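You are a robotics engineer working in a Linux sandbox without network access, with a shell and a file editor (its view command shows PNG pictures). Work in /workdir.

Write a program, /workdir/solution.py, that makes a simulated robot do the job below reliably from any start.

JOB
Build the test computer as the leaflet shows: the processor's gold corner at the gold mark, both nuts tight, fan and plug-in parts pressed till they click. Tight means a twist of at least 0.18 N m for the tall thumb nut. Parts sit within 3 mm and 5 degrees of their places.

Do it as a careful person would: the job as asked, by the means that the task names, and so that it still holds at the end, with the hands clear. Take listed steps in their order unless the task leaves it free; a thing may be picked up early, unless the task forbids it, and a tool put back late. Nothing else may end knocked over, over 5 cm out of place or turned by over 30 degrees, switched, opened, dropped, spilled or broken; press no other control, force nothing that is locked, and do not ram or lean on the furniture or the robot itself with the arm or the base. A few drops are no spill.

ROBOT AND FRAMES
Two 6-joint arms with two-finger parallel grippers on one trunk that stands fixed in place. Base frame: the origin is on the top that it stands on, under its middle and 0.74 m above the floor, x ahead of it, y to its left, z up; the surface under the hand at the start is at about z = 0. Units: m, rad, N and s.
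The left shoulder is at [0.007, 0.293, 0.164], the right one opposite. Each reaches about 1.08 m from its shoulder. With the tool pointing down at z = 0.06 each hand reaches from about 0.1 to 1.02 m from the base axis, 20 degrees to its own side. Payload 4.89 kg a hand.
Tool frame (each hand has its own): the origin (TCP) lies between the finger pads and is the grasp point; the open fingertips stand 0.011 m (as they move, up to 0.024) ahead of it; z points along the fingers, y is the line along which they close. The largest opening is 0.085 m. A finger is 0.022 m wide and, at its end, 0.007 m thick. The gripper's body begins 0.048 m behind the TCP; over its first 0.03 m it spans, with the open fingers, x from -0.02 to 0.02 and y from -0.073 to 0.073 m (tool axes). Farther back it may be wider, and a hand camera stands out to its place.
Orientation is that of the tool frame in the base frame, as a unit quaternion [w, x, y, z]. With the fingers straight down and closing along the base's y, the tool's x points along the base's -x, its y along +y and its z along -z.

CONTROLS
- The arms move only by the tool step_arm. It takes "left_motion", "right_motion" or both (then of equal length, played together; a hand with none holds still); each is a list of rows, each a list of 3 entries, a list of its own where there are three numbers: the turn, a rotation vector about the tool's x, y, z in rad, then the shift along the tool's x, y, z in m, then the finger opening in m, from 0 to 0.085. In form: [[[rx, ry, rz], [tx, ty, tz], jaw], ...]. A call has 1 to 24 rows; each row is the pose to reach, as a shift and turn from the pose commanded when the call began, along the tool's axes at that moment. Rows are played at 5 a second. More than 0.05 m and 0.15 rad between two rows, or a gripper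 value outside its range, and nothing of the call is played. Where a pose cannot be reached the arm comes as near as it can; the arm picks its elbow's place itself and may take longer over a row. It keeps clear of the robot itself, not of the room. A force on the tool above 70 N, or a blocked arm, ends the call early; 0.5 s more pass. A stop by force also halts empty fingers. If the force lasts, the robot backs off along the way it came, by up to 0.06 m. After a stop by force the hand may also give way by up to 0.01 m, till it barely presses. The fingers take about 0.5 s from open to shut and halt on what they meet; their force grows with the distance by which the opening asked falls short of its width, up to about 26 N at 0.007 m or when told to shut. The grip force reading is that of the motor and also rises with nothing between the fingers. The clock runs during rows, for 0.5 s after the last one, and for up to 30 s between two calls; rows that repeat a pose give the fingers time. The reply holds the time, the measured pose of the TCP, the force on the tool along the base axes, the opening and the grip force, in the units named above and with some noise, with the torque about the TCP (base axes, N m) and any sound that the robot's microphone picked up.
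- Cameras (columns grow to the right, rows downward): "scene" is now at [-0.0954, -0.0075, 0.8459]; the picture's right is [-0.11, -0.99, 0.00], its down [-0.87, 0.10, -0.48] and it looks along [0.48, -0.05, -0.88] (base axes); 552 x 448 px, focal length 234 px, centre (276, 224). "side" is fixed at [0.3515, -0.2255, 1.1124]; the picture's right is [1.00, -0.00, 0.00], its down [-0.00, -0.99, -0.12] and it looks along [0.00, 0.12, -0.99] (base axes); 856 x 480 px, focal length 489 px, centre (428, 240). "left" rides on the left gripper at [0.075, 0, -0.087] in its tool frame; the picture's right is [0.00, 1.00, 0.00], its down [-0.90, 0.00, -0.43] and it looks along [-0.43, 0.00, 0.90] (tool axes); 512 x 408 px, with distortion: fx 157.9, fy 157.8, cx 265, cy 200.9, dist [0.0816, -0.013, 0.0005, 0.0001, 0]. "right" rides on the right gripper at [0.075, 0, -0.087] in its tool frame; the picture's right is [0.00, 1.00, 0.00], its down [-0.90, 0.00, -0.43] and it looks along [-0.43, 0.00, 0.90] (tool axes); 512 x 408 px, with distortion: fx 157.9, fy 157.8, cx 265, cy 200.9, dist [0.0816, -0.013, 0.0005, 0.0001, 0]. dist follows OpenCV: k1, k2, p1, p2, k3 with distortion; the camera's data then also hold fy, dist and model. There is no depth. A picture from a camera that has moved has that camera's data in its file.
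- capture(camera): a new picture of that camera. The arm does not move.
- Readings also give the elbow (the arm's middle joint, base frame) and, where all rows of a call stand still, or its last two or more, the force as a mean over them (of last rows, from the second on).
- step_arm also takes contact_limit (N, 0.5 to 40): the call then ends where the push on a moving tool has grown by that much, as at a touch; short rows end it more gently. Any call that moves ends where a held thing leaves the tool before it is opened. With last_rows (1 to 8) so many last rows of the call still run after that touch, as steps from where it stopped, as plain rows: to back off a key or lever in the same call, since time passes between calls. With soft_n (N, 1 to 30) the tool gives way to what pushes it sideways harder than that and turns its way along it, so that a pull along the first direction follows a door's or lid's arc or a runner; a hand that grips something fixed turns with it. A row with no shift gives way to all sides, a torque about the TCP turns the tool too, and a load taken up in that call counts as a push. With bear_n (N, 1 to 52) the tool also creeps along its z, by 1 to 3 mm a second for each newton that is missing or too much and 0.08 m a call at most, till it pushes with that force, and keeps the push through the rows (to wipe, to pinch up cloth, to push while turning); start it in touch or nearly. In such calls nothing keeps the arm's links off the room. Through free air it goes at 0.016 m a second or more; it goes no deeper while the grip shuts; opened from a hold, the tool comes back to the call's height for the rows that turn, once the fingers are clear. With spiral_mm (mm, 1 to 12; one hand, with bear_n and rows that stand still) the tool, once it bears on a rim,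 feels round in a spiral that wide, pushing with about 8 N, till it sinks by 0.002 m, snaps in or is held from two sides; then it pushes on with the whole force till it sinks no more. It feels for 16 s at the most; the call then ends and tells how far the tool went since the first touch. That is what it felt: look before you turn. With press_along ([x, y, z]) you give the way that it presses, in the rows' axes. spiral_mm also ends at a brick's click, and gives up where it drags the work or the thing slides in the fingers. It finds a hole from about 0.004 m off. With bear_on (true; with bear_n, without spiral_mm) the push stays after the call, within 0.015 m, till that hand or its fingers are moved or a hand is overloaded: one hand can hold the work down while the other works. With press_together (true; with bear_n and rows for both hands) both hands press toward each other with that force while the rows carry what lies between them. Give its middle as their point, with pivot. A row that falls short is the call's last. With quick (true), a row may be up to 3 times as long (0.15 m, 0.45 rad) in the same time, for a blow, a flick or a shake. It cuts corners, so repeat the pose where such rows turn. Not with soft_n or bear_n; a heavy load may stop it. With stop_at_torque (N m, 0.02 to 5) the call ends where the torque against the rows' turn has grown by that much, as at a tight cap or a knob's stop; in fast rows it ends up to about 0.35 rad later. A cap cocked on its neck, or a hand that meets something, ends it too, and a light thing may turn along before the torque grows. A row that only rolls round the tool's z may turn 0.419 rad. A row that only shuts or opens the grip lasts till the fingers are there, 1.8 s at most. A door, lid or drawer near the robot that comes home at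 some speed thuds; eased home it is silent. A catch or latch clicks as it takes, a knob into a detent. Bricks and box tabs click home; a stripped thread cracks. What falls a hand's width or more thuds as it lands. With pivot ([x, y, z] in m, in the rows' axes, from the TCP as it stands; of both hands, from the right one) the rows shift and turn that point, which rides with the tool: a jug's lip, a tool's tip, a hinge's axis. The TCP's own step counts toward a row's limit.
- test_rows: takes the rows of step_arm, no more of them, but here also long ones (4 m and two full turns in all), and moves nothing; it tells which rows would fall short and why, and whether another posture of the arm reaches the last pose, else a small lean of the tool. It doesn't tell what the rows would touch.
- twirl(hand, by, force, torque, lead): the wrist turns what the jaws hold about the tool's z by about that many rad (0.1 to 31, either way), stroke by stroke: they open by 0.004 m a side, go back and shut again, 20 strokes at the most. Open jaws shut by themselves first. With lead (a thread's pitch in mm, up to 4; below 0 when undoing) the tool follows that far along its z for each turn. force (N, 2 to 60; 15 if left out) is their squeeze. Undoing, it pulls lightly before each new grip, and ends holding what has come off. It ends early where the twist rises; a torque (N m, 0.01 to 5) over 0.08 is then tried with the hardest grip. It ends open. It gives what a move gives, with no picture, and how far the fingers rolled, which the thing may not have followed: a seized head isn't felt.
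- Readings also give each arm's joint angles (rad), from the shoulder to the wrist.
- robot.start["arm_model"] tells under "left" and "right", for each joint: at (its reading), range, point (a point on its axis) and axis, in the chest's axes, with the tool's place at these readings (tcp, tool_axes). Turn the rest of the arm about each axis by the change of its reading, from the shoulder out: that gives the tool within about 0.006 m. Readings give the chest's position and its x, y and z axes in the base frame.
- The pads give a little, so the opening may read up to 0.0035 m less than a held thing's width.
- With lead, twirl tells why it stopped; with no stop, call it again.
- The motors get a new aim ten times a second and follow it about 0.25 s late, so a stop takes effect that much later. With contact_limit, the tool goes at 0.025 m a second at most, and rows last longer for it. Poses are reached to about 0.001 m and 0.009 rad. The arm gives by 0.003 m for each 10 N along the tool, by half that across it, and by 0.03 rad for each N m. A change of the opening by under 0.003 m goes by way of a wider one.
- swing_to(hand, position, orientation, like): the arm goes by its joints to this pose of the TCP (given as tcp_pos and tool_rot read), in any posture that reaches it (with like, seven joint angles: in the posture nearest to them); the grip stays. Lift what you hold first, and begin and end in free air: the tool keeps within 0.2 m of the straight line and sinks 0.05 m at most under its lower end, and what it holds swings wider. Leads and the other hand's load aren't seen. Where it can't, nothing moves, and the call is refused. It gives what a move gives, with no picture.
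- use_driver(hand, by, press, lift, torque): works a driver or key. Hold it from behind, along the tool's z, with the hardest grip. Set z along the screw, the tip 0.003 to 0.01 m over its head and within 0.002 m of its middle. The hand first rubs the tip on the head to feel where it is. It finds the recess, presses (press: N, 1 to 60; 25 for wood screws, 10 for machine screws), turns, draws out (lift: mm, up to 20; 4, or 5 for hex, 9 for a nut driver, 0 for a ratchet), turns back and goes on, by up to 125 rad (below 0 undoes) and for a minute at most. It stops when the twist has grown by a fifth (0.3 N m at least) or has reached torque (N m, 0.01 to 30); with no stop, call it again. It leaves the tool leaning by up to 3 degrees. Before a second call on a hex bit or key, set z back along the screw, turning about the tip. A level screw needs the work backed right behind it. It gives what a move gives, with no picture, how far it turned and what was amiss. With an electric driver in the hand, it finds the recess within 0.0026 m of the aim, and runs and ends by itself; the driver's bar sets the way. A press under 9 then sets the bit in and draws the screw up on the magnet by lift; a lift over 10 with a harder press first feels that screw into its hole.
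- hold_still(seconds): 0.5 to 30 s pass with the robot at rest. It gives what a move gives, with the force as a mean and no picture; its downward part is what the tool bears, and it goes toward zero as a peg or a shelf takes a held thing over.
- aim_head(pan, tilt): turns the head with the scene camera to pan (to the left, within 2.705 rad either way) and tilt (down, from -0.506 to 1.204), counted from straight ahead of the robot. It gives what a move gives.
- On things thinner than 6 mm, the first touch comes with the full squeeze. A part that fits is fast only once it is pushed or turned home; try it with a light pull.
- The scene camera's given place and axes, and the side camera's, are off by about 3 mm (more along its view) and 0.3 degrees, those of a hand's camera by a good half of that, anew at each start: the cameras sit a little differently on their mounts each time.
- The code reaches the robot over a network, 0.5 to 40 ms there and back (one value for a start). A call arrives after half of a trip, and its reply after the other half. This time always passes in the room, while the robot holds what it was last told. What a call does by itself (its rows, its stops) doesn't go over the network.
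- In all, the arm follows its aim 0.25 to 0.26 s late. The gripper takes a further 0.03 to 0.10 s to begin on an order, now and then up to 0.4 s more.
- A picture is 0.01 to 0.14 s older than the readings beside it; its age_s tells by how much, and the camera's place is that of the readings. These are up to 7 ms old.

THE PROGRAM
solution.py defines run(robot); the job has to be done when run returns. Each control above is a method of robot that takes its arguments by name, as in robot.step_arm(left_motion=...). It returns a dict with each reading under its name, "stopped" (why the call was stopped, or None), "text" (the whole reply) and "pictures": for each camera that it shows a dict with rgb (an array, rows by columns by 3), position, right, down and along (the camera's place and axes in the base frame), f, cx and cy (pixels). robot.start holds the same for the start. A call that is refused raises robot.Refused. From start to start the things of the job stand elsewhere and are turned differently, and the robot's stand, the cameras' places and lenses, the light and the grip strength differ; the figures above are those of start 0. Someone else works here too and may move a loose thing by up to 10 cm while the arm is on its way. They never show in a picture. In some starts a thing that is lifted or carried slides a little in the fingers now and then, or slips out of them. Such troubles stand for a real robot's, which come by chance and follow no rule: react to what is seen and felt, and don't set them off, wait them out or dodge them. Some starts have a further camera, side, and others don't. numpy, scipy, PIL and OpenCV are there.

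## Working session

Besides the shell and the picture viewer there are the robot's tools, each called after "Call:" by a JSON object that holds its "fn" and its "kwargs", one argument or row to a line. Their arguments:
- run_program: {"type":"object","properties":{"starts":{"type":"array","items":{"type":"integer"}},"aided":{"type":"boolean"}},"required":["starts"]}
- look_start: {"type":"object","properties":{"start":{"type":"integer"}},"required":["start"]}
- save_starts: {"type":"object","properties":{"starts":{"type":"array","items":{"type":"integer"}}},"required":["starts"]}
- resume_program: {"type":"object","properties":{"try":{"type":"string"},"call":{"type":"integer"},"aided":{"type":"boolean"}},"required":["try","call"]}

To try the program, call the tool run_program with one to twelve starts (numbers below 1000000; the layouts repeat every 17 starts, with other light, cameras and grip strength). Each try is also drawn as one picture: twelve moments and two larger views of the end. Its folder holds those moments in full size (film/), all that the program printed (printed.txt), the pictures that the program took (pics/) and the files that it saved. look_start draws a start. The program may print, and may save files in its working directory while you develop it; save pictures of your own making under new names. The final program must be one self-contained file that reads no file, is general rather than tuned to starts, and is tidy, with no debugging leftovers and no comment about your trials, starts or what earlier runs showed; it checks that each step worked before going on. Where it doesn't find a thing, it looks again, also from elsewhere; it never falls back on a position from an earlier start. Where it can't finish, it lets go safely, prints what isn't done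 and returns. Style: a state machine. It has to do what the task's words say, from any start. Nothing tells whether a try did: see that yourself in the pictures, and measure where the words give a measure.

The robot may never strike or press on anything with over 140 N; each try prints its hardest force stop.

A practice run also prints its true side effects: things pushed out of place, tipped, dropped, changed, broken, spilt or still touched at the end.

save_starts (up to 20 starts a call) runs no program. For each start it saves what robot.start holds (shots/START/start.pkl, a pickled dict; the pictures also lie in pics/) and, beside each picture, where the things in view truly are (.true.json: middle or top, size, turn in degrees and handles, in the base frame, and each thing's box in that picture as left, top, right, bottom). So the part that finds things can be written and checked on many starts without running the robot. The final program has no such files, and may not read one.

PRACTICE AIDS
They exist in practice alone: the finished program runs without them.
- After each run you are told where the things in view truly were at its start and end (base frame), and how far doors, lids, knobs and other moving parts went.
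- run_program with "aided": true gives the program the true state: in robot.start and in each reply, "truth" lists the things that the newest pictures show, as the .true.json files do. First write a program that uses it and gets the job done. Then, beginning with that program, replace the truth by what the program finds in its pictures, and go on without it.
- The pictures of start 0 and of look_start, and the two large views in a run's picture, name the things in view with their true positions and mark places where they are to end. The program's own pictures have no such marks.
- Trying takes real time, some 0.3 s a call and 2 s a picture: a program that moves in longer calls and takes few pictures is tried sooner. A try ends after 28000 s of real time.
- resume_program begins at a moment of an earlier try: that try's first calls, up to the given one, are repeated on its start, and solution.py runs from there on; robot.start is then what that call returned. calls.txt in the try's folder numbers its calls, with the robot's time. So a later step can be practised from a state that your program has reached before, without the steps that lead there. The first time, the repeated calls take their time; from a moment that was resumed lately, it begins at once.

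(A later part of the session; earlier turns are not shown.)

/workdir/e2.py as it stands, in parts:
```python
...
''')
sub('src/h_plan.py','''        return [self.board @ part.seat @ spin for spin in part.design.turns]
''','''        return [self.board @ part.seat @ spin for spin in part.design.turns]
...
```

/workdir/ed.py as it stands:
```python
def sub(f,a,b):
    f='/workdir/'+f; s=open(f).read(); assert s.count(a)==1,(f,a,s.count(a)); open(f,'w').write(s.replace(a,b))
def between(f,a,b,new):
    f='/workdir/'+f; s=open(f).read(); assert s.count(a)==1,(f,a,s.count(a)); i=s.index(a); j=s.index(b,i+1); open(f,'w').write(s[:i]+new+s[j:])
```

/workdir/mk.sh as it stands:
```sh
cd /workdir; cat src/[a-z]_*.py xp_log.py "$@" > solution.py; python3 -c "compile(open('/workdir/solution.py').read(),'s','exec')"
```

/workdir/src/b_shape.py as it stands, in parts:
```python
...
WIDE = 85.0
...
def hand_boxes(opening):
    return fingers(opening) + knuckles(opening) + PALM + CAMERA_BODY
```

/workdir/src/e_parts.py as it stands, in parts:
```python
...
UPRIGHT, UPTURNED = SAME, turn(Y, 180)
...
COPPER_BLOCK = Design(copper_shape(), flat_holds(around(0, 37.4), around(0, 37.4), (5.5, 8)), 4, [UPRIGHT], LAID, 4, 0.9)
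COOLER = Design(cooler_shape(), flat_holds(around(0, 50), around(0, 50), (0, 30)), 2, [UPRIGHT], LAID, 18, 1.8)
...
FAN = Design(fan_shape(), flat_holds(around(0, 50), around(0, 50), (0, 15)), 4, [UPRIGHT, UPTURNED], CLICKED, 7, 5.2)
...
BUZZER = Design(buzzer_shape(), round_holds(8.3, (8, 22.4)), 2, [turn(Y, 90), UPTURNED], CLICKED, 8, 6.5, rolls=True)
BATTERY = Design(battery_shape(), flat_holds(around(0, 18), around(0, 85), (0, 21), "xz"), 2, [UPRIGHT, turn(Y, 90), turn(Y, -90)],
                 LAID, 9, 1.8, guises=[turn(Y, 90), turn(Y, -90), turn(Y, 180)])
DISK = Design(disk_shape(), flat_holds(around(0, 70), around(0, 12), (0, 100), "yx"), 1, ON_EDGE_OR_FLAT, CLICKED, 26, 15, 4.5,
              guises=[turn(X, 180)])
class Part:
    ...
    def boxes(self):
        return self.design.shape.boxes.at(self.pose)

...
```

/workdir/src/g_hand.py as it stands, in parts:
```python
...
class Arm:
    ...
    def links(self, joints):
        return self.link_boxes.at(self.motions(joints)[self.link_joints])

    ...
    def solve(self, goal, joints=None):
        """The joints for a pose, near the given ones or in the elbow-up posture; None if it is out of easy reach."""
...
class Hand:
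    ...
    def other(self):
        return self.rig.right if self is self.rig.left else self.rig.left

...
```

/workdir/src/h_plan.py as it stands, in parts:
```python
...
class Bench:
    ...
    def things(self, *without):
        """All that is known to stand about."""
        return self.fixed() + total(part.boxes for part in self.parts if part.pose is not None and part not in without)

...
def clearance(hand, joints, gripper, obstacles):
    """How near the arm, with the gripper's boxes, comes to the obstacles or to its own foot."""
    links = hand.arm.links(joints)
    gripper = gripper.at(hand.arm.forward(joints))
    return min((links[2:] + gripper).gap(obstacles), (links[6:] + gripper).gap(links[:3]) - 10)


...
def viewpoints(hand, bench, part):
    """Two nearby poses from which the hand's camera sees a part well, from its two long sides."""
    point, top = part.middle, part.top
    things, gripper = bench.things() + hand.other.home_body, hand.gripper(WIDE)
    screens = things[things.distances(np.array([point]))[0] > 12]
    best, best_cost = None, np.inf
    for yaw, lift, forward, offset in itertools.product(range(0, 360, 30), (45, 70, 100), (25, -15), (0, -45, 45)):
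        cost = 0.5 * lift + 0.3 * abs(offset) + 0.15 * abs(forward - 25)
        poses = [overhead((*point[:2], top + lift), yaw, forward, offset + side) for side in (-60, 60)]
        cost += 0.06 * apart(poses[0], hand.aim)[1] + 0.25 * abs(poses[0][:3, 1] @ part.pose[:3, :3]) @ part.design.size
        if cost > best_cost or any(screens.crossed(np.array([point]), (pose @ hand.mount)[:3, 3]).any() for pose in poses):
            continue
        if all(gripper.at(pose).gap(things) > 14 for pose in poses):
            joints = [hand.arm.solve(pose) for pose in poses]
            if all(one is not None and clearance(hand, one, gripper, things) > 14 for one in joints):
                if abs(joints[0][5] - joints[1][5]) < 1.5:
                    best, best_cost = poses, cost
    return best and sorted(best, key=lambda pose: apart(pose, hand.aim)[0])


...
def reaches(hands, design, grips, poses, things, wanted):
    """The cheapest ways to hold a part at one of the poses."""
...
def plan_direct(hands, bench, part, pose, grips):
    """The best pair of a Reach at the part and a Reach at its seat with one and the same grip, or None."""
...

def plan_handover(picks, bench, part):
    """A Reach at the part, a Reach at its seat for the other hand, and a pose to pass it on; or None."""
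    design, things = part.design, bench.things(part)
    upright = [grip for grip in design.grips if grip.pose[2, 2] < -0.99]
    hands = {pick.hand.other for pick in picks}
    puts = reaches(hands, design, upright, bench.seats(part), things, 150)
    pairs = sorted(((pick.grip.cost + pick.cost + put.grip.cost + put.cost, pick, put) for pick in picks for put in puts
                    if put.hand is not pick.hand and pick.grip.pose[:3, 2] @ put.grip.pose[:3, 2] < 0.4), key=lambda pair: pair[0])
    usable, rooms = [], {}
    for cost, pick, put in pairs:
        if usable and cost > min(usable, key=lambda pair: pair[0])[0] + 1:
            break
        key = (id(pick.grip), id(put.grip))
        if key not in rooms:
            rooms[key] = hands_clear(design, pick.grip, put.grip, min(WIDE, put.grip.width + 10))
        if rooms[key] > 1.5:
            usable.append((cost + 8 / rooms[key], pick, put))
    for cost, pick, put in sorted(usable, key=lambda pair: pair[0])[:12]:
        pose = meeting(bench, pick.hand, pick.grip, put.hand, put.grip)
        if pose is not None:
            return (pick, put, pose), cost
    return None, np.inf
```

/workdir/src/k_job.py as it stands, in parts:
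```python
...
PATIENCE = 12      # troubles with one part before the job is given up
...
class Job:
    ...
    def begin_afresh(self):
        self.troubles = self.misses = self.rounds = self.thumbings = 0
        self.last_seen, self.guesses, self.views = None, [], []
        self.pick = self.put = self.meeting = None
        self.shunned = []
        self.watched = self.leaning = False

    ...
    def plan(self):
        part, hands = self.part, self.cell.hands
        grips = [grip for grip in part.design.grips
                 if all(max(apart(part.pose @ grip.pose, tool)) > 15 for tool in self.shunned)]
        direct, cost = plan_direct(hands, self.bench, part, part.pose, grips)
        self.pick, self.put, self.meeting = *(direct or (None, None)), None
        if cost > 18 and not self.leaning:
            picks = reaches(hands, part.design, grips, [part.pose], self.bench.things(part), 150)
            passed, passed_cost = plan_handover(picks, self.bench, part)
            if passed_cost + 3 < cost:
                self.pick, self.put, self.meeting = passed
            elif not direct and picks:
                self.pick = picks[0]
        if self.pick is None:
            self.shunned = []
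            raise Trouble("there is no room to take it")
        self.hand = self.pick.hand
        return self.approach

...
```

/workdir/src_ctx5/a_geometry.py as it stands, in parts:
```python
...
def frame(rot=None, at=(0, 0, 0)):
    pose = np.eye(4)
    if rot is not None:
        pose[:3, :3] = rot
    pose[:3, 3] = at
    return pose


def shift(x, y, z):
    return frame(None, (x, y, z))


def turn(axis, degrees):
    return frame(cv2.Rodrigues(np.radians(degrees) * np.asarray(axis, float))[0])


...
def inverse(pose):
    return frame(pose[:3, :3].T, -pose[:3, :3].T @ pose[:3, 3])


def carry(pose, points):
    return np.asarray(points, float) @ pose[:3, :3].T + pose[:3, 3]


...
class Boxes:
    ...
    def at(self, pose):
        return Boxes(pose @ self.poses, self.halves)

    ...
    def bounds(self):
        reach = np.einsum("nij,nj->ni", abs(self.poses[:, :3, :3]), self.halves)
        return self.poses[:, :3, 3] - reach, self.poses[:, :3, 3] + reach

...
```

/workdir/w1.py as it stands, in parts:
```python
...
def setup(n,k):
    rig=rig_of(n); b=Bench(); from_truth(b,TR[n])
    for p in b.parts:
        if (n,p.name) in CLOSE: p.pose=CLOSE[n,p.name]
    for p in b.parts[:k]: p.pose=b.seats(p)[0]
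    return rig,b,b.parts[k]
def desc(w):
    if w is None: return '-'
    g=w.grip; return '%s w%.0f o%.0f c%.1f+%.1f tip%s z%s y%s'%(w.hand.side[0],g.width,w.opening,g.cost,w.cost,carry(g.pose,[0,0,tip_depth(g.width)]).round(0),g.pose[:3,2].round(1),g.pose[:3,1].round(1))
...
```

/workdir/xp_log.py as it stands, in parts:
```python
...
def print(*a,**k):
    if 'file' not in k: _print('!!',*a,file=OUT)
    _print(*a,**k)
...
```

```bash
cd /workdir; export OMP_NUM_THREADS=1 OPENBLAS_NUM_THREADS=1; cat > e3.py <<'E'
from ed import *
between('src/h_plan.py','    best, best_cost = None, np.inf\n    for x, z, pitch, yaw in','def plan_handover','''    usual = itertools.product((330, 400), (170, 240), (0, -25, 25, 180), (0, -25, 25), [0])
    face_to_face = itertools.product((400,), (310,), (0, 90, 180, 270), (-40, 40), (0, -15, 15))
    best, best_cost = None, np.inf
    for x, z, pitch, yaw, roll in usual if one @ two > -0.8 else face_to_face:
        pose = shift(x, 0, z) @ turn(Z, yaw) @ turn(X, roll) @ turn(Y, pitch) @ inverse(frame(local, centre))
        joints = [hand.arm.solve(pose @ grip.pose) for hand, grip in ((giver, give), (taker, take))]
        if joints[0] is None or joints[1] is None:
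            continue
        cost = sum(abs(own[4] - np.pi / 2) + 0.3 * abs(own[3] - 2.1) for own in joints) + 0.002 * z
        if cost < best_cost:
            back = [hand.arm.solve(pose @ grip.pose @ shift(0, 0, -70), own) for hand, grip, own in zip((giver, taker), (give, take), joints)]
            cases = [(hand, own, hand.other.arm.links(joints[1 - k])) for k, hand in enumerate((giver, taker)) for own in (joints[k], back[k])]
            if all(own is not None and clearance(hand, own, hand_boxes(WIDE), things + other) > 15 for hand, own, other in cases):
                best, best_cost = pose, cost
    return best


''')
sub('src/k_job.py','''        part, hands = self.part, self.cell.hands
        grips =''','''        part, hands = self.part, self.cell.hands
        self.takings += 1
        if self.takings > PATIENCE:
            return self.give_up
        grips =''')
sub('src/k_job.py','self.troubles = self.misses =','self.troubles = self.takings = self.misses =')
E
python3 e3.py; cat ed.py; cat > w4.py <<'E'
from w1 import *
import sys
def plan(rig,b,part):
    D=part.design; direct,cost=plan_direct(rig.hands,b,part,part.pose,D.grips); s='direct %.0f '%cost+(desc(direct[0]) if direct else '')
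    if cost>18:
        picks=reaches(rig.hands,D,D.grips,[part.pose],b.things(part),150); passed,pc=plan_handover(picks,b,part)
        s+=' | picks %d pass %.0f '%(len(picks),pc)+(desc(passed[0])+' -> '+desc(passed[1])+' ang %.0f'%np.degrees(np.arccos(passed[0].grip.pose[:3,2]@passed[1].grip.pose[:3,2])) if passed else '')
    return s
EXTRA={COOLER:[turn(Y,90),turn(X,70),UPTURNED],COPPER_BLOCK:[UPTURNED],BATTERY:[UPTURNED],BUZZER:[UPRIGHT],DISK:[turn(Y,90)],FAN:[turn(X,90)]}
if __name__=='__main__':
  for k in map(int,sys.argv[1:]):
    rig,b,part=setup(0,k); D=part.design
    for p in b.parts[k+1:]:
        if p.holder is None: p.pose=None
    for r,rest in enumerate(D.rests+EXTRA.get(D,[])):
        for xy,yaw in (((150,190),20),((-20,430),100)):
            T=turn(Z,yaw)@rest; c=carry(b.kit,(*xy,0)); low=D.shape.boxes.at(T).bounds()[0][:,2].min()
            part.pose=shift(*(c-carry(T,D.middle)*(1,1,0)+(0,0,8*(xy[1]<380)-low)))@T; t=time.time()
            print(part.name,r,rest[2,:3].round(1),plan(rig,b,part),'%.0fs'%(time.time()-t),flush=True)
E
(timeout 500 python3 w4.py 11 12 0 1 2 > /tmp/w4a.txt 2>&1 &) ; timeout 500 python3 w4.py 3 5 7 10 13 > /tmp/w4b.txt 2>&1; sleep 20; cat /tmp/w4a.txt /tmp/w4b.txt | sed 's/  */ /g; s/\. / /g; s/\.\]/]/g; s/ y\[[^]]*\]//g' | cut -c1-190
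```

```text
def sub(f,a,b):
    f='/workdir/'+f; s=open(f).read(); assert s.count(a)==1,(f,a,s.count(a)); open(f,'w').write(s.replace(a,b))
def between(f,a,b,new):
    f='/workdir/'+f; s=open(f).read(); assert s.count(a)==1,(f,a,s.count(a)); i=s.index(a); j=s.index(b,i+1); open(f,'w').write(s[:i]+new+s[j:])
buzzer 0 [-1 0 0] direct inf | picks 128 pass 24 l w17 o33 c8.3+2.7 tip[5 0 4] z[1 0 0] -> r w17 o33 c6.6+2.1 tip[-0 -0 16] z[ 0 0 -1] ang 90 5s
buzzer 0 [-1 0 0] direct inf | picks 60 pass 30 l w17 o27 c12.4+4.7 tip[1 0 4] z[1 0.3 0 ] -> r w17 o33 c6.6+2.1 tip[-0 -0 16] z[ 0 0 -1] ang 90 5s
buzzer 1 [-0 0 -1] direct inf | picks 294 pass 20 l w17 o33 c6.3+2.0 tip[ 0 0 14] z[0 0 1] -> r w17 o33 c6.6+2.1 tip[-0 -0 16] z[ 0 0 -1] ang 180 8s
buzzer 1 [-0 0 -1] direct inf | picks 187 pass 24 l w17 o33 c11.1+4.1 tip[-7 2 8] z[-0.7 0.2 0.7] -> r w17 o33 c4.9+2.1 tip[ 0 0 14] z[ 0 0 -1] ang 135 9s
buzzer 2 [0 0 1] direct 9 l w17 o33 c3.3+2.1 tip[-0 0 10] z[-0 0 -1] 4s
buzzer 2 [0 0 1] direct 14 l w17 o33 c5.9+2.8 tip[ 0 2 10] z[ 0 0.3 -0.9] 5s
battery 0 [0 0 1] direct 10 l w18 o34 c5.0+2.1 tip[-0 -0 15] z[ 0 0 -1] 1s
battery 0 [0 0 1] direct 13 l w18 o34 c7.5+1.9 tip[ -0 -21 15] z[ 0 0 -1] 1s
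battery 1 [-1 0 0] direct inf | picks 274 pass 18 l w21 o37 c4.0+2.1 tip[ 3 11 10] z[ 1 -0 0] -> r w18 o34 c7.5+2.6 tip[ -0 -21 15] z[ 0 0 -1] ang 90 3s
battery 1 [-1 0 0] direct inf | picks 49 pass 18 l w21 o37 c6.6+1.9 tip[ 3 -32 11] z[ 1 -0 0] -> r w18 o34 c5.0+2.7 tip[-0 -0 15] z[ 0 0 -1] ang 90 5s
battery 2 [1 0 0] direct inf | picks 274 pass 18 l w21 o37 c4.0+2.1 tip[-3 11 10] z[-1 0 -0] -> r w18 o34 c7.5+2.6 tip[ -0 -21 15] z[ 0 0 -1] ang 90 4s
battery 2 [1 0 0] direct inf | picks 49 pass 18 l w21 o37 c6.6+1.9 tip[ -3 -32 11] z[-1 0 -0] -> r w18 o34 c5.0+2.7 tip[-0 -0 15] z[ 0 0 -1] ang 90 5s
battery 3 [-0 0 -1] direct inf | picks 280 pass 15 l w18 o34 c3.9+2.1 tip[0 0 8] z[0 0 1] -> r w18 o34 c5.0+2.7 tip[-0 -0 15] z[ 0 0 -1] ang 180 3s
battery 3 [-0 0 -1] direct inf | picks 51 pass 17 l w18 o34 c5.9+2.2 tip[ -0 -32 17] z[0 0 1] -> r w18 o34 c5.0+2.7 tip[-0 -0 15] z[ 0 0 -1] ang 180 4s
processor 0 [0 0 1] direct 16 l w31 o47 c5.0+5.1 tip[ 0 8 10] z[ 0 0.7 -0.7] 1s
processor 0 [0 0 1] direct 16 l w31 o47 c5.0+4.9 tip[ 8 -0 10] z[ 0.7 -0 -0.7] 0s
processor 1 [-0 0 -1] direct inf | picks 144 pass 25 l w38 o54 c8.3+3.9 tip[0 0 4] z[0 0 1] -> r w38 o54 c6.9+4.7 tip[ 0 0 -4] z[ 0 0 -1] ang 180 2s
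processor 1 [-0 0 -1] direct inf | picks 34 pass 27 l w38 o54 c9.8+4.5 tip[0 8 0] z[0 0.3 0.9] -> r w38 o54 c6.9+4.7 tip[ 0 0 -4] z[ 0 0 -1] ang 160 2s
copper block 0 [0 0 1] direct 14 l w37 o53 c6.5+3.0 tip[0 0 2] z[ 0 0 -1] 2s
copper block 0 [0 0 1] direct 15 l w37 o53 c7.8+3.5 tip[0 8 6] z[ 0 0.3 -0.9] 1s
copper block 1 [-0 0 -1] direct inf | picks 6 pass 41 l w37 o53 c21.3+7.2 tip[-0 -7 -0] z[0 0.7 0.7] -> r w37 o53 c6.5+4.3 tip[0 0 2] z[ 0 0 -1] ang 135 2s
copper block 1 [-0 0 -1] direct inf | picks 4 pass 40 l w37 o53 c21.3+6.8 tip[ 7 0 -0] z[-0.7 0 0.7] -> r w37 o53 c6.5+4.3 tip[0 0 2] z[ 0 0 -1] ang 135 2s
cooler 0 [0 0 1] direct 6 l w50 o66 c1.5+2.1 tip[0 0 6] z[ 0 0 -1] 1s
cooler 0 [0 0 1] direct 11 l w50 o66 c4.1+2.8 tip[ 0 1 11] z[ 0 0.3 -0.9] 4s
cooler 1 [-1 0 0] direct inf | picks 212 pass 10 l w50 o66 c3.1+2.1 tip[-1 0 34] z[1 0 0] -> r w50 o66 c1.5+2.3 tip[0 0 6] z[ 0 0 -1] ang 90 3s
cooler 1 [-1 0 0] direct inf | picks 164 pass 11 l w50 o66 c3.8+2.0 tip[-13 0 15] z[1 0 0] -> r w50 o66 c1.5+2.3 tip[0 0 6] z[ 0 0 -1] ang 90 5s
cooler 2 [0 0.9 0.3] direct 12 l w50 o66 c4.1+4.6 tip[-0 -1 11] z[-0 -0.3 -0.9] 2s
cooler 2 [0 0.9 0.3] direct 15 l w50 o66 c7.1+3.1 tip[-0 -3 21] z[-0 -0.7 -0.7] 2s
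cooler 3 [-0 0 -1] direct inf | picks 302 pass 10 l w50 o66 c1.7+2.1 tip[ 0 0 24] z[0 0 1] -> r w50 o66 c2.1+2.6 tip[ 0 0 13] z[ 0 0 -1] ang 180 4s
cooler 3 [-0 0 -1] direct inf | picks 162 pass 13 l w50 o66 c4.9+1.8 tip[ -0 -14 12] z[0 0 1] -> r w50 o66 c2.1+2.6 tip[ 0 0 13] z[ 0 0 -1] ang 180 8s
nut 1 0 [0 0 1] direct 9 l w25 o41 c4.4+2.1 tip[-0 0 26] z[-0 0 -1] 4s
nut 1 0 [0 0 1] direct 14 l w25 o41 c7.3+2.9 tip[ 1 2 26] z[ 0.1 0.3 -0.9] 4s
nut 1 1 [0 1 0.2] direct 20 l w25 o41 c11.2+4.2 tip[-0 -3 30] z[-0 -0.7 -0.7] | picks 202 pass 23 l w25 o41 c9.2+2.5 tip[-0 -6 31] z[-0 -0.9 -0.3] -> r w25 o41 c4.4+2.5 tip[ 0 0 26] z[ 0 0 -
nut 1 1 [0 1 0.2] direct 20 l w25 o41 c11.2+3.9 tip[-0 -3 30] z[-0 -0.7 -0.7] | picks 58 pass 23 l w25 o41 c9.2+2.2 tip[-0 -6 31] z[-0 -0.9 -0.3] -> r w25 o41 c4.4+2.5 tip[ 0 0 26] z[ 0 0 -1
nut 1 2 [-0 0 -1] direct inf | picks 216 pass 19 l w25 o41 c5.3+3.2 tip[ 0 0 36] z[0 0 1] -> r w25 o41 c4.4+2.6 tip[-0 0 26] z[-0 0 -1] ang 180 13s
nut 1 2 [-0 0 -1] direct inf | picks 32 pass 27 l w25 o41 c12.1+3.6 tip[-0 -0 32] z[0 0.3 0.9] -> r w25 o41 c4.4+2.5 tip[ 0 0 26] z[ 0 0 -1] ang 160 7s
fan 0 [0 0 1] direct 8 l w50 o66 c2.7+2.5 tip[0 0 3] z[ 0 0 -1] 1s
fan 0 [0 0 1] direct 12 l w50 o66 c5.3+3.1 tip[0 0 7] z[ 0 0.3 -0.9] 3s
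fan 1 [-0 0 -1] direct inf | picks 349 pass 12 l w50 o66 c2.7+2.5 tip[ 0 0 12] z[0 0 1] -> r w50 o66 c2.7+2.8 tip[0 0 3] z[ 0 0 -1] ang 180 4s
fan 1 [-0 0 -1] direct inf | picks 177 pass 15 l w50 o66 c5.3+3.1 tip[0 0 8] z[0 0.3 0.9] -> r w50 o66 c2.7+2.8 tip[0 0 3] z[ 0 0 -1] ang 160 6s
fan 2 [0 1 0] direct 18 l w50 o66 c7.6+4.4 tip[-0 -6 10] z[-0 -0.7 -0.7] 1s
fan 2 [0 1 0] direct inf | picks 27 pass 12 l w50 o66 c3.4+1.8 tip[ 0 8 20] z[-0 -1 -0] -> r w50 o66 c2.7+2.8 tip[0 0 3] z[ 0 0 -1] ang 90 6s
memory module 2 0 [0 0 1] direct 14 r w6 o22 c5.2+2.9 tip[-0 0 27] z[ 0 0 -1] 3s
memory module 2 0 [0 0 1] direct 17 l w6 o22 c7.3+1.9 tip[-18 0 27] z[ 0 0 -1] 4s
memory module 2 1 [0 1 0] direct inf | picks 132 pass 28 l w33 o49 c10.9+3.9 tip[35 -2 17] z[ 0 -1 0] -> r w6 o9 c5.2+6.4 tip[-0 0 27] z[ 0 0 -1] ang 90 2s
memory module 2 1 [0 1 0] direct inf | picks 50 pass 32 l w33 o49 c12.8+4.4 tip[-18 2 17] z[ 0.3 -0.9 0 ] -> r w6 o9 c7.3+6.4 tip[18 0 27] z[ 0 0 -1] ang 90 2s
memory module 2 2 [ 0 -1 0] direct inf | picks 132 pass 28 l w33 o49 c10.9+3.9 tip[35 2 17] z[ 0 1 -0] -> r w6 o9 c5.2+6.4 tip[-0 0 27] z[ 0 0 -1] ang 90 3s
memory module 2 2 [ 0 -1 0] direct inf | picks 50 pass 32 l w33 o49 c12.8+4.4 tip[-18 -2 17] z[ 0.3 0.9 -0 ] -> r w6 o9 c7.3+6.4 tip[18 0 27] z[ 0 0 -1] ang 90 2s
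network card 0 [1 0.2 0 ] direct inf | picks 136 pass 20 l w45 o61 c10.7+2.7 tip[-5 31 30] z[-0.9 -0.3 0 ] -> r w5 o21 c3.3+2.4 tip[ 0 -6 29] z[ 0 0 -1] ang 90 2s
network card 0 [1 0.2 0 ] direct inf | picks 10 pass 22 l w45 o61 c10.7+3.4 tip[-5 34 30] z[-0.9 0.3 -0 ] -> r w5 o21 c4.7+2.3 tip[ -0 -23 29] z[ 0 0 -1] ang 90 2s
network card 1 [-1 0 0] direct inf | picks 38 pass 26 l w45 o61 c15.4+4.0 tip[ 2 32 30] z[ 1 -0 0] -> r w5 o21 c3.3+2.4 tip[ 0 -6 29] z[ 0 0 -1] ang 90 1s
network card 1 [-1 0 0] direct inf | picks 3 pass 28 l w45 o61 c17.0+3.9 tip[ 2 -44 30] z[ 1 -0 0] -> r w5 o21 c3.3+2.4 tip[ 0 -6 29] z[ 0 0 -1] ang 90 1s
disk drive 0 [0 0 1] direct 7 l w12 o28 c3.0+2.1 tip[-0 0 76] z[ 0 0 -1] 0s
disk drive 0 [0 0 1] direct 7 l w12 o28 c3.0+2.0 tip[-0 0 76] z[ 0 0 -1] 0s
disk drive 1 [0 1 0] direct 18 l w70 o85 c8.6+4.8 tip[ 0 5 41] z[-0 -0.7 -0.7] | picks 320 pass 13 l w70 o85 c3.7+2.4 tip[-0 -2 50] z[-0 -1 -0] -> r w12 o28 c3.0+2.6 tip[-0 0 76] z[ 0 0 -1] 
disk drive 1 [0 1 0] direct inf | picks 34 pass 16 l w70 o85 c6.3+3.2 tip[ 0 2 51] z[-0 -0.9 -0.3] -> r w12 o28 c3.0+2.6 tip[-0 0 76] z[ 0 0 -1] ang 70 4s
disk drive 2 [ 0 -1 0] direct 21 l w70 o85 c11.0+4.7 tip[-0 -5 69] z[ 0 0.7 -0.7] | picks 314 pass 13 l w70 o85 c3.7+2.4 tip[ 0 2 50] z[0 1 0] -> r w12 o28 c3.0+2.6 tip[-0 0 76] z[ 0 0 -1] a
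disk drive 2 [ 0 -1 0] direct inf | picks 34 pass 16 l w70 o85 c6.3+3.2 tip[-0 -2 49] z[0 0.9 0.3] -> r w12 o28 c3.0+2.6 tip[-0 0 76] z[ 0 0 -1] ang 110 4s
disk drive 3 [-1 0 0] direct inf | picks 244 pass 11 l w12 o28 c2.4+2.1 tip[-11 0 50] z[1 0 0] -> r w12 o28 c3.0+2.6 tip[-0 0 76] z[ 0 0 -1] ang 90 3s
disk drive 3 [-1 0 0] direct inf | picks 226 pass 11 l w12 o28 c2.4+2.0 tip[-11 0 50] z[1 0 0] -> r w12 o28 c3.0+2.6 tip[-0 0 76] z[ 0 0 -1] ang 90 4s
```

```bash
cd /workdir; sh mk.sh
```

```text
(no output)
```

Call:
{"fn": "run_program", "kwargs": {
  "starts": [0,6,10,13],
  "aided": true
}}

```text
start 0: the program ran to its end; ended at 1881 s after 1106 calls; force stops 0; side effects: none; picture: runs/012_start0/film.png
truly, at the start (base frame, m): salvaged processor middle [0.265, 0.105, 0.02], turned -90.0 degrees; copper block middle [0.265, 0.175, 0.022], turned -90.0 degrees; finned cooler middle [0.176, -0.074, 0.019], turned -108.0 degrees; backup battery middle [0.356, -0.438, 0.019], turned -13.0 degrees; tall thumb nut middle [0.386, 0.081, 0.027], turned -56.0 degrees; tall thumb nut middle [0.467, 0.146, 0.027], turned 148.0 degrees; cooling fan middle [0.367, 0.185, 0.021], turned -54.0 degrees; memory module middle [0.315, -0.314, 0.025], turned -90.0 degrees; memory module middle [0.315, -0.274, 0.025], turned -90.0 degrees; memory module middle [0.315, -0.354, 0.025], turned -90.0 degrees; memory module middle [0.315, -0.394, 0.025], turned -90.0 degrees; network card middle [0.573, -0.411, 0.006], turned 25.0 degrees; buzzer middle [0.182, 0.061, 0.008], turned 117.0 degrees; disk drive middle [0.45, 0.24, 0.058], turned -90.0 degrees; leaflet middle [0.65, -0.057, 0.133], turned -91.0 degrees; computer kitting board middle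 [0.375, -0.085, 0.016], turned -90.0 degrees
truly, at the end (base frame, m): salvaged processor middle [0.365, -0.056, 0.028], turned -90.0 degrees; copper block middle [0.365, -0.056, 0.035], turned -90.0 degrees; finned cooler middle [0.365, -0.056, 0.057], turned -90.0 degrees; backup battery middle [0.357, -0.438, 0.019], turned -13.0 degrees; tall thumb nut middle [0.365, -0.009, 0.063], turned -139.0 degrees; tall thumb nut middle [0.366, -0.103, 0.063], turned 84.0 degrees; cooling fan middle [0.365, -0.056, 0.076], turned -180.0 degrees; memory module middle [0.333, -0.142, 0.039], turned -90.0 degrees; memory module middle [0.333, -0.163, 0.039], turned -90.0 degrees; memory module middle [0.333, -0.183, 0.039], turned -90.0 degrees; memory module middle [0.333, -0.203, 0.039], turned -90.0 degrees; network card middle [0.142, -0.125, 0.006], turned -91.0 degrees; buzzer middle [0.182, 0.061, 0.008], turned 117.0 degrees; disk drive middle [0.45, 0.24, 0.058], turned -90.0 degrees; scrap tray middle [0.245, 0.595, 0.013], turned -92.0 degrees; red thumb nut middle [0.375, 0.672, 0.083], turned -90.0 degrees
memory module 1: it does not go in
memory module 1: the fingers did not close on it as they should
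memory module 1: the right hand was stopped on its way
memory module 2: it has slipped in the fingers, or out of them
memory module 2: it does not go in
memory module 2: the fingers did not close on it as they should
memory module 2: the fingers did not close on it as they should
memory module 4: it does not go in
memory module 4: it does not sit right
memory module 4: it does not sit right
network card: the fingers met something
network card: the fingers met something
network card: the fingers met something
network card: the fingers met something
network card: the fingers met something
network card: the fingers met something
network card: the fingers met something
network card: the fingers met something
network card: the fingers met something
network card: the other hand did not get hold of it
network card: the other hand did not get hold of it
network card: the fingers met something
network card: the fingers met something
Not done: network card, buzzer, battery, disk drive

start 6: the program ran to its end; ended at 1211 s after 684 calls; force stops 0; side effects: none; picture: runs/012_start6/film.png
truly, at the start (base frame, m): salvaged processor middle [0.265, 0.105, 0.02], turned -90.0 degrees; copper block middle [0.265, 0.175, 0.022], turned -90.0 degrees; finned cooler middle [0.209, 0.267, 0.029], turned 159.0 degrees; backup battery middle [0.191, -0.292, 0.009], turned -75.0 degrees; tall thumb nut middle [0.449, 0.037, 0.027], turned -82.0 degrees; tall thumb nut middle [0.4, 0.184, 0.027], turned -180.0 degrees; cooling fan middle [0.336, 0.287, 0.019], turned -170.0 degrees; memory module middle [0.315, -0.314, 0.025], turned -90.0 degrees; memory module middle [0.315, -0.274, 0.025], turned -90.0 degrees; memory module middle [0.315, -0.354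, 0.025], turned -90.0 degrees; memory module middle [0.315, -0.394, 0.025], turned -90.0 degrees; network card middle [0.495, -0.083, 0.014], turned 167.0 degrees; buzzer middle [0.543, 0.33, 0.012], turned -96.0 degrees; disk drive middle [0.45, 0.24, 0.058], turned -90.0 degrees; leaflet middle [0.669, -0.105, 0.133], turned -92.0 degrees; computer kitting board middle [0.375, -0.085, 0.016], turned -90.0 degrees
truly, at the end (base frame, m): salvaged processor middle [0.365, -0.056, 0.028], turned -90.0 degrees; copper block middle [0.365, -0.056, 0.035], turned -90.0 degrees; finned cooler middle [0.366, -0.056, 0.057], turned 90.0 degrees; backup battery middle [0.191, -0.292, 0.009], turned -75.0 degrees; tall thumb nut middle [0.365, -0.009, 0.063], turned 173.0 degrees; tall thumb nut middle [0.365, -0.103, 0.063], turned 133.0 degrees; cooling fan middle [0.366, -0.056, 0.076], turned 90.0 degrees; memory module middle [0.333, -0.14, 0.039], turned -90.0 degrees; memory module middle [0.333, -0.162, 0.039], turned -90.0 degrees; memory module middle [0.333, -0.181, 0.039], turned -90.0 degrees; memory module middle [0.333, -0.203, 0.039], turned -90.0 degrees; network card middle [0.157, -0.183, 0.006], turned -90.0 degrees; buzzer middle [0.543, 0.33, 0.012], turned -96.0 degrees; disk drive middle [0.45, 0.24, 0.058], turned -90.0 degrees; scrap tray middle [0.245, 0.595, 0.013], turned -92.0 degrees; red thumb nut middle [0.375, 0.672, 0.083], turned -90.0 degrees
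nut 2: it does not sit right
network card: the other hand did not get hold of it
network card: the other hand did not get hold of it
network card: the fingers met something
network card: the fingers met something
network card: the other hand did not get hold of it
network card: the other hand did not get hold of it
network card: the fingers met something
network card: the fingers met something
network card: the fingers met something
network card: the fingers met something
network card: the fingers met something
network card: the fingers met something
network card: the fingers met something
Not done: network card, buzzer, battery, disk drive

start 10: the program ran to its end; ended at 1241 s after 747 calls; force stops 0; side effects: none; picture: runs/012_start10/film.png
truly, at the start (base frame, m): salvaged processor middle [0.165, 0.205, 0.02], turned -90.0 degrees; copper block middle [0.165, 0.275, 0.022], turned -90.0 degrees; finned cooler middle [0.093, -0.002, 0.019], turned -88.0 degrees; backup battery middle [0.29, -0.397, 0.011], turned -145.0 degrees; tall thumb nut middle [0.356, 0.199, 0.027], turned -37.0 degrees; tall thumb nut middle [0.383, 0.254, 0.027], turned -140.0 degrees; cooling fan middle [0.275, 0.406, 0.014], turned 144.0 degrees; memory module middle [0.215, -0.214, 0.025], turned -90.0 degrees; memory module middle [0.215, -0.174, 0.025], turned -90.0 degrees; memory module middle [0.215, -0.254, 0.025], turned -90.0 degrees; memory module middle [0.215, -0.294, 0.025], turned -90.0 degrees; network card middle [0.355, -0.221, 0.028], turned -80.0 degrees; buzzer middle [0.398, 0.152, 0.017], turned -36.0 degrees; disk drive middle [0.35, 0.34, 0.058], turned -90.0 degrees; leaflet middle [0.575, -0.051, 0.133], turned -88.0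 degrees; computer kitting board middle [0.275, 0.015, 0.016], turned -90.0 degrees
truly, at the end (base frame, m): salvaged processor middle [0.265, 0.044, 0.028], turned -90.0 degrees; copper block middle [0.265, 0.043, 0.035], turned 0.0 degrees; finned cooler middle [0.264, 0.044, 0.057], turned 90.0 degrees; backup battery middle [0.29, -0.397, 0.011], turned -145.0 degrees; tall thumb nut middle [0.265, 0.09, 0.063], turned -146.0 degrees; tall thumb nut middle [0.265, -0.004, 0.063], turned 121.0 degrees; cooling fan middle [0.264, 0.044, 0.076], turned 90.0 degrees; memory module middle [0.232, -0.042, 0.039], turned -90.0 degrees; memory module middle [0.232, -0.063, 0.039], turned -90.0 degrees; memory module middle [0.232, -0.073, 0.037], turned -90.0 degrees; memory module middle [0.215, -0.294, 0.025], turned -90.0 degrees; network card middle [0.356, -0.221, 0.028], turned -80.0 degrees; buzzer middle [0.398, 0.153, 0.017], turned -36.0 degrees; disk drive middle [0.35, 0.34, 0.058], turned -90.0 degrees; computer test bed middle [0.23, 0.015, 0.031], turned -90.0 degrees; computer kitting board middle [0.275, 0.015, 0.016], turned -90.0 degrees
memory module 1: it does not go in
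memory module 1: the fingers did not close on it as they should
memory module 1: it is not where it seemed to be
memory module 1: it does not sit right
memory module 3: it does not sit right
memory module 3: there is no room to take it
memory module 3: there is no room to take it
memory module 3: there is no room to take it
memory module 3: there is no room to take it
memory module 3: there is no room to take it
memory module 3: there is no room to take it
memory module 3: there is no room to take it
memory module 3: there is no room to take it
memory module 3: there is no room to take it
memory module 3: there is no room to take it
memory module 3: there is no room to take it
Not done: memory module 3, memory module 4, network card, buzzer, battery, disk drive

start 13: the program ran to its end; ended at 1290 s after 695 calls; force stops 0; side effects: none; picture: runs/012_start13/film.png
truly, at the start (base frame, m): salvaged processor middle [0.265, 0.105, 0.02], turned -90.0 degrees; copper block middle [0.265, 0.175, 0.022], turned -90.0 degrees; finned cooler middle [0.208, 0.306, 0.024], turned -9.0 degrees; backup battery middle [0.498, -0.174, 0.019], turned 96.0 degrees; tall thumb nut middle [0.367, 0.129, 0.027], turned -157.0 degrees; tall thumb nut middle [0.374, 0.19, 0.027], turned -55.0 degrees; cooling fan middle [0.345, 0.341, 0.008], turned 8.0 degrees; memory module middle [0.315, -0.314, 0.025], turned -90.0 degrees; memory module middle [0.315, -0.274, 0.025], turned -90.0 degrees; memory module middle [0.315, -0.354, 0.025], turned -90.0 degrees; memory module middle [0.315, -0.394, 0.025], turned -90.0 degrees; network card middle [0.529, -0.076, 0.007], turned 78.0 degrees; buzzer middle [0.552, 0.153, 0.009], turned 146.0 degrees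; disk drive middle [0.45, 0.24, 0.058], turned -90.0 degrees; leaflet middle [0.676, -0.106, 0.133], turned -89.0 degrees; computer kitting board middle [0.375, -0.085, 0.016], turned -90.0 degrees
truly, at the end (base frame, m): salvaged processor middle [0.365, -0.057, 0.028], turned -90.0 degrees; copper block middle [0.365, -0.057, 0.035], turned -89.0 degrees; finned cooler middle [0.365, -0.057, 0.057], turned 90.0 degrees; backup battery middle [0.498, -0.174, 0.019], turned 96.0 degrees; tall thumb nut middle [0.365, -0.103, 0.063], turned 90.0 degrees; tall thumb nut middle [0.365, -0.009, 0.063], turned -173.0 degrees; cooling fan middle [0.365, -0.057, 0.076], turned -90.0 degrees; memory module middle [0.333, -0.143, 0.039], turned -90.0 degrees; memory module middle [0.333, -0.162, 0.039], turned -90.0 degrees; memory module middle [0.333, -0.182, 0.039], turned -90.0 degrees; memory module middle [0.333, -0.202, 0.039], turned -90.0 degrees; network card middle [0.143, -0.163, 0.006], turned -90.0 degrees; buzzer middle [0.552, 0.153, 0.009], turned 146.0 degrees; disk drive middle [0.45, 0.24, 0.058], turned -90.0 degrees; scrap tray middle [0.245, 0.595, 0.013], turned -92.0 degrees; red thumb nut middle [0.375, 0.672, 0.083], turned -90.0 degrees
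nut 1: it does not sit right
nut 2: it does not sit right
fan: the left hand was stopped on its way
memory module 2: it does not sit right
network card: the fingers met something
network card: the fingers met something
network card: the fingers met something
network card: the fingers met something
network card: the fingers met something
network card: the fingers met something
network card: the other hand did not get hold of it
network card: the fingers met something
network card: the fingers met something
network card: the fingers met something
network card: the fingers met something
network card: the fingers met something
network card: the fingers met something
Not done: network card, buzzer, battery, disk drive
```

```bash
cd /workdir; W=170 sh lg.sh 012_start0 '^inspect memory module 1' '^inspect memory module 2' | head -90
```

```text
inspect memory module 1 #279 t609
judge memory module 1 #284 t618
 r w6 o22 c2.2+2.4 tip[0 0 16] z[0 0 -1] y[0 1 0] -> r w6 o22 c2.2+1.9 tip[0 0 16] z[0 0 -1] y[0 1 0]
 load True [-0.4 -1.6 0.4 3 0.1 0.3] [1.00, 0.89] e-t[0.9 -0.1 0.3] y-90 t0
insert memory module 1 #295 t635
 #296 r [-1.7 -0.9 11.2 0 0 0] e-t[0.1 -0.3 -0.1] y-90 t3 F [0 -0.4 -0.4] o6.0
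 #297 r [0 -0.2 11.9 0 0.1 -0.1] e-t[0.8 -0.6 -0.4] y-90 t3 F [0.3 -0.5 -0.1] o6.0
 #298 r [0 -0.7 8 0 0.1 -0.1] e-t[-0.2 -1.1 -0.3] y-90 t3 F [0.4 0.9 -0.5] o6.0 ["TOUCH
 #299 r [0.4 -0.1 7.3 0.1 0 -0.1] e-t[0.2 -0.6 0] y-90 t3 F [-1.2 -0.7 3.7] {b5} o6.0
 #300 r [0.3 -0.3 4.9 0 0 -0.1] e-t[0.1 -0.7 -0.4] y-90 t3 F [-2.3 -1 6.9] {b10} o6.0
 #301 r [0.3 -0.2 4.8 0 0 -0.1] e-t[0.1 -0.6 -0.5] y-90 t3 F [-5.1 -2.3 14.9] {b16} o6.0
 #302 r [0.5 -0.3 3.8 -0.1 -0.2 0] e-t[0.2 -0.7 -0.5] y-89 t3 F [-6.4 -3.8 20.2] {b22} o6.0
withdraw memory module 1 #302 t646
 #303 r [331.4 -143.3 67] F [-3.5 -1.9 9.2] o6.0
 load True [-0.1 -0.4 3.8 0.2 -0.1 0.2] [1.03, 0.94] e-t[0.9 -1.2 -0.5] y-90 t3
insert memory module 1 #306 t648
 #307 r [0.3 -0.9 10.6 -0.2 -0.1 0.1] e-t[1 -1.2 0.3] y-89 t3 F [0.5 -0.1 -0.8] o6.0
 #308 r [0.4 -1 10.4 -0.1 0.1 -0.1] e-t[0.2 -1.3 0.1] y-89 t3 F [0.6 -0.1 -0.2] o6.0
 #309 r [1.1 -0.1 11.4 -0.1 -0.1 -0.1] e-t[0.8 -1.4 0.1] y-89 t3 F [-0.5 0.4 0] o6.0
 #310 r [0 0.2 11.1 0.1 -0.1 0.3] e-t[0.7 -1.1 -0.2] y-89 t3 F [-0.4 -0.2 -0.1] o6.0
 #311 r [-0.5 -0.5 5 0.1 -0.1 0.3] e-t[0.2 -0.8 -0.3] y-89 t3 F [0.8 0.4 1.4] o6.0 ["TOUCH
 #312 r [-0.3 -0.6 4.9 0.1 -0.1 0.3] e-t[0.4 -0.9 -0.4] y-89 t3 F [-0.5 -0.4 4] {b5} o6.0
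 #313 r [0.5 -0.6 4.7 0.1 -0.4 0.3] e-t[1.1 -0.9 -0.6] y-89 t3 F [0.2 -1.3 8.7] {b10} o6.0
 #314 r [0.5 -0.5 4.6 0.1 -0.5 0.3] e-t[0.1 -0.8 0.3] y-89 t3 F [-0.9 -2.3 15.2] {b16} o6.0
 #315 r [0.4 -0.4 4.5 0.1 -0.5 0.3] e-t[0 -0.7 0.2] y-89 t3 F [-2.7 -2.9 21.3] {b22} o6.0
withdraw memory module 1 #315 t662
 #316 r [331.1 -143.4 71.7] F [-2.4 -0.2 6] o6.0
 load True [0.2 -0.1 -0.1 0.4 -0.2 -0.2] [0.78, 0.91] e-t[-0.1 -0.3 -0] y-89 t3
insert memory module 1 #319 t664
 #320 r [0.2 0.5 10.9 0.1 -0.1 0.1] e-t[-0.2 -0.7 -0.4] y-89 t4 F [-0.4 1.2 -0.3] o6.0
 #321 r [0.2 0.7 11.4 0.3 0.1 0] e-t[-0.1 -0.5 0.1] y-90 t4 F [1 0.9 -1] o6.0
 #322 r [0.3 0.3 10.6 -0.3 -0.1 -0.1] e-t[-0.1 -0.7 0.3] y-90 t3 F [0.4 0.7 0.1] o6.0
 #323 r [0 0.4 11.1 -0.2 -0.2 0.2] e-t[0.5 -0.6 -0.2] y-89 t3 F [-0.1 -0.4 -0.5] o6.0
 #324 r [0.1 0.9 12.1 -0.2 -0.2 -0.2] e-t[-0.4 -1.1 -0.2] y-90 t3 F [0.4 -0.3 -0.8] o6.0
 #325 r [0.4 1.1 5.5 -0.2 -0.1 -0.2] e-t[0 -0.9 0.2] y-90 t3 F [-0.3 -0.6 1.5] o6.0 ["TOUCH
 #326 r [0.3 1.1 5.3 -0.2 0.1 -0.2] e-t[0 -0.9 -0] y-90 t3 F [-0.4 -0.4 3.7] {b5} o6.0
 #327 r [0.5 1.2 5.2 -0.2 0.1 -0.2] e-t[0.2 -0.8 -0.1] y-90 t3 F [-1.4 -0.9 9.1] {b10} o6.0
 #328 r [0.9 1.3 5.2 -0.2 -0.2 -0.2] e-t[0.4 -0.7 -0.1] y-90 t3 F [-2.2 -1.8 14.7] {b16} o6.0
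 #329 r [1 1.5 5 -0.2 -0.3 -0.2] e-t[0.6 -0.5 -0.3] y-90 t3 F [-2 -2.6 21.2] {b22} o6.0
withdraw memory module 1 #329 t679
 #330 r [331.8 -141.1 72.1] F [0.9 -1 5.6] o6.0
 load True [0.2 0 -0.1 0.1 0.5 -0.1] [0.79, 0.92] e-t[0.2 -0.8 0.4] y-89 t3
insert memory module 1 #333 t680
 #334 r [-0.1 -1.8 10.2 0.3 0 0] e-t[-0.2 -1.1 -0.1] y-90 t4 F [-1.4 0 -0.8] o6.0
 #335 r [0.2 -0.9 10.5 -0.2 0.1 0] e-t[0.1 -1.1 0.2] y-90 t3 F [0.9 0.4 -0.6] o6.0
 #336 r [0.3 -0.9 8.3 -0.2 0.1 0] e-t[0.2 -1.1 -0] y-90 t3 F [0.6 1 -0.8] o6.0 ["TOUCH
 #337 r [0.3 -0.9 7.8 -0.2 0.1 0] e-t[0.2 -1.1 0.5] y-90 t3 F [-1.1 -0.3 3.7] {b5} o6.0
 #338 r [0.1 -1 4.6 0.1 0.1 0] e-t[0 -1.3 -0.7] y-90 t4 F [-2.1 0.4 7.2] {b10} o6.0
 #339 r [0.2 -1 4.2 -0.2 0 0] e-t[0.1 -1.2 -0.1] y-90 t3 F [-4.3 -1.8 14.3] {b16} o6.0
 #340 r [0.3 -1.4 3.2 -0.2 0 0] e-t[0.2 -0.6 -0.1] y-90 t3 F [-6.4 -2.4 20.5] {b22} o6.0
withdraw memory module 1 #340 t691
 #341 r [331.5 -144.4 70.1] F [-1.7 -0.7 4.8] o6.0
 load True [0.1 -0.1 -0.1 0.2 -0.3 -0.1] [0.96, 0.96] e-t[0 -0.6 0.3] y-90 t3
insert memory module 1 #344 t693
 #345 r [1.4 -0.6 11.1 0.2 -0.3 0.1] e-t[0.3 -1 -0.2] y-90 t4 F [-0.6 -0.2 0.4] o6.0
 #346 r [1.2 0.2 11.5 0.2 0.1 0.1] e-t[0.2 -1.2 0.2] y-90 t4 F [0 -0.7 0] o6.0
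 #347 r [1.3 0.2 6.9 0.2 0.1 0.1] e-t[0.3 -1.2 -0.4] y-90 t4 F [0.6 0 0.7] o6.0 ["TOUCH
 #348 r [2 0.3 6.2 0.2 -0.2 0.1] e-t[-0.1 -1.1 -0.1] y-90 t4 F [-0.7 -0.1 3] {b5} o6.0
 #349 r [2.3 0.4 5.7 0.2 -0.2 0.1] e-t[0.2 -1 -0.6] y-90 t4 F [-0.6 -1.2 9] {b10} o6.0
 #350 r [2.4 0.4 5.7 0.2 -0.2 0.1] e-t[0.3 -1 -0.6] y-90 t4 F [-1.4 -1.1 15] {b16} o6.0
 #351 r [2.6 0.6 5.7 0.2 -0.2 0.1] e-t[-0.5 -0.8 -0.6] y-90 t4 F [-2.6 -2.4 20.6] {b22} o6.0
withdraw memory module 1 #351 t704
 #352 r [333.7 -143 72.7] F [2 -1.7 7.5] o6.0
 load True [-0.5 0.1 -0.2 -0.5 -0.6 0.4] [0.76, 0.96] e-t[-0.1 -0.7 0.3] y-90 t4
insert memory module 1 #355 t706
 #356 r [-1.1 0.1 12.3 -0.5 -0.3 0.2] e-t[0.8 -1.1 -0] y-89 t3 F [-0.8 0.3 1] o6.0
 #357 r [-0.4 0.2 5.2 -0.4 -0.2 0.2] e-t[0.5 -1.1 -0.1] y-89 t3 F [0.1 -0.9 0.8] o6.0 ["TOUCH
 #358 r [-0.4 0.1 5 -0.4 0 0.2] e-t[0.6 -1.1 -0.3] y-89 t3 F [-0.3 -0.3 4.4] {b5} o6.0
 #359 r [-0.2 0.2 5 -0.4 0 0.2] e-t[0.8 -1 -0.3] y-89 t3 F [-1.5 -1.1 8.7] {b10} o6.0
 #360 r [0.1 0.3 4.9 -0.5 -0.2 0.2] e-t[1 -0.9 -0.4] y-89 t3 F [-1.9 -1.6 14.7] {b16} o6.0
 #361 r [0.3 0.9 4.8 -0.4 -0.5 0.2] e-t[0.2 -1.3 -0.5] y-89 t3 F [-1.9 -2.5 21.1] {b22} o6.0
withdraw memory module 1 #361 t716
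 #362 r [331.4 -141.7 71.6] F [1.2 -1.6 5.3] o6.0
!! memory module 1: it does not go in
recover memory module 1 #363 t718
regrip memory module 1 #364 t719
set_down memory module 1 #364 t719
 #367 r [367.9 -567.8 44.7] F [0.5 1.2 0.4] o6.0 ["TOUCH
inspect memory module 1 #369 t732
judge memory module 1 #373 t734
 r w33 o49 c6.7+4.1 tip[0 -2 17] z[0 -1 0] y[0 0 -1] -> l w6 o22 c5.8+3.2 tip[-35 0 9] z[0 0 -1] y[0 1 0] PASS
 #379 r [368.7 -582.8 26.8] F [-0.3 0.4 4.6] o28.8
!! memory module 1: the fingers did not close on it as they should
recover memory module 1 #381 t751
inspect memory module 1 #381 t751
judge memory module 1 #385 t755
 r w33 o49 c10.9+4.0 tip[-35 -2 17] z[0 -1 0] y[0 0 -1] -> l w6 o22 c1.6+3.2 tip[0 0 9] z[0 0 -1] y[0 1 0] PASS
hand_over memory module 1 #392 t772
 #393 r [440.5 -440.1 135.2] F [0 0.1 -0.8] o0.1 [heard: thud, S: the held thing left the tool; the commanded pose is now the measured one]
!! memory module 1: the right hand was stopped on its way
```

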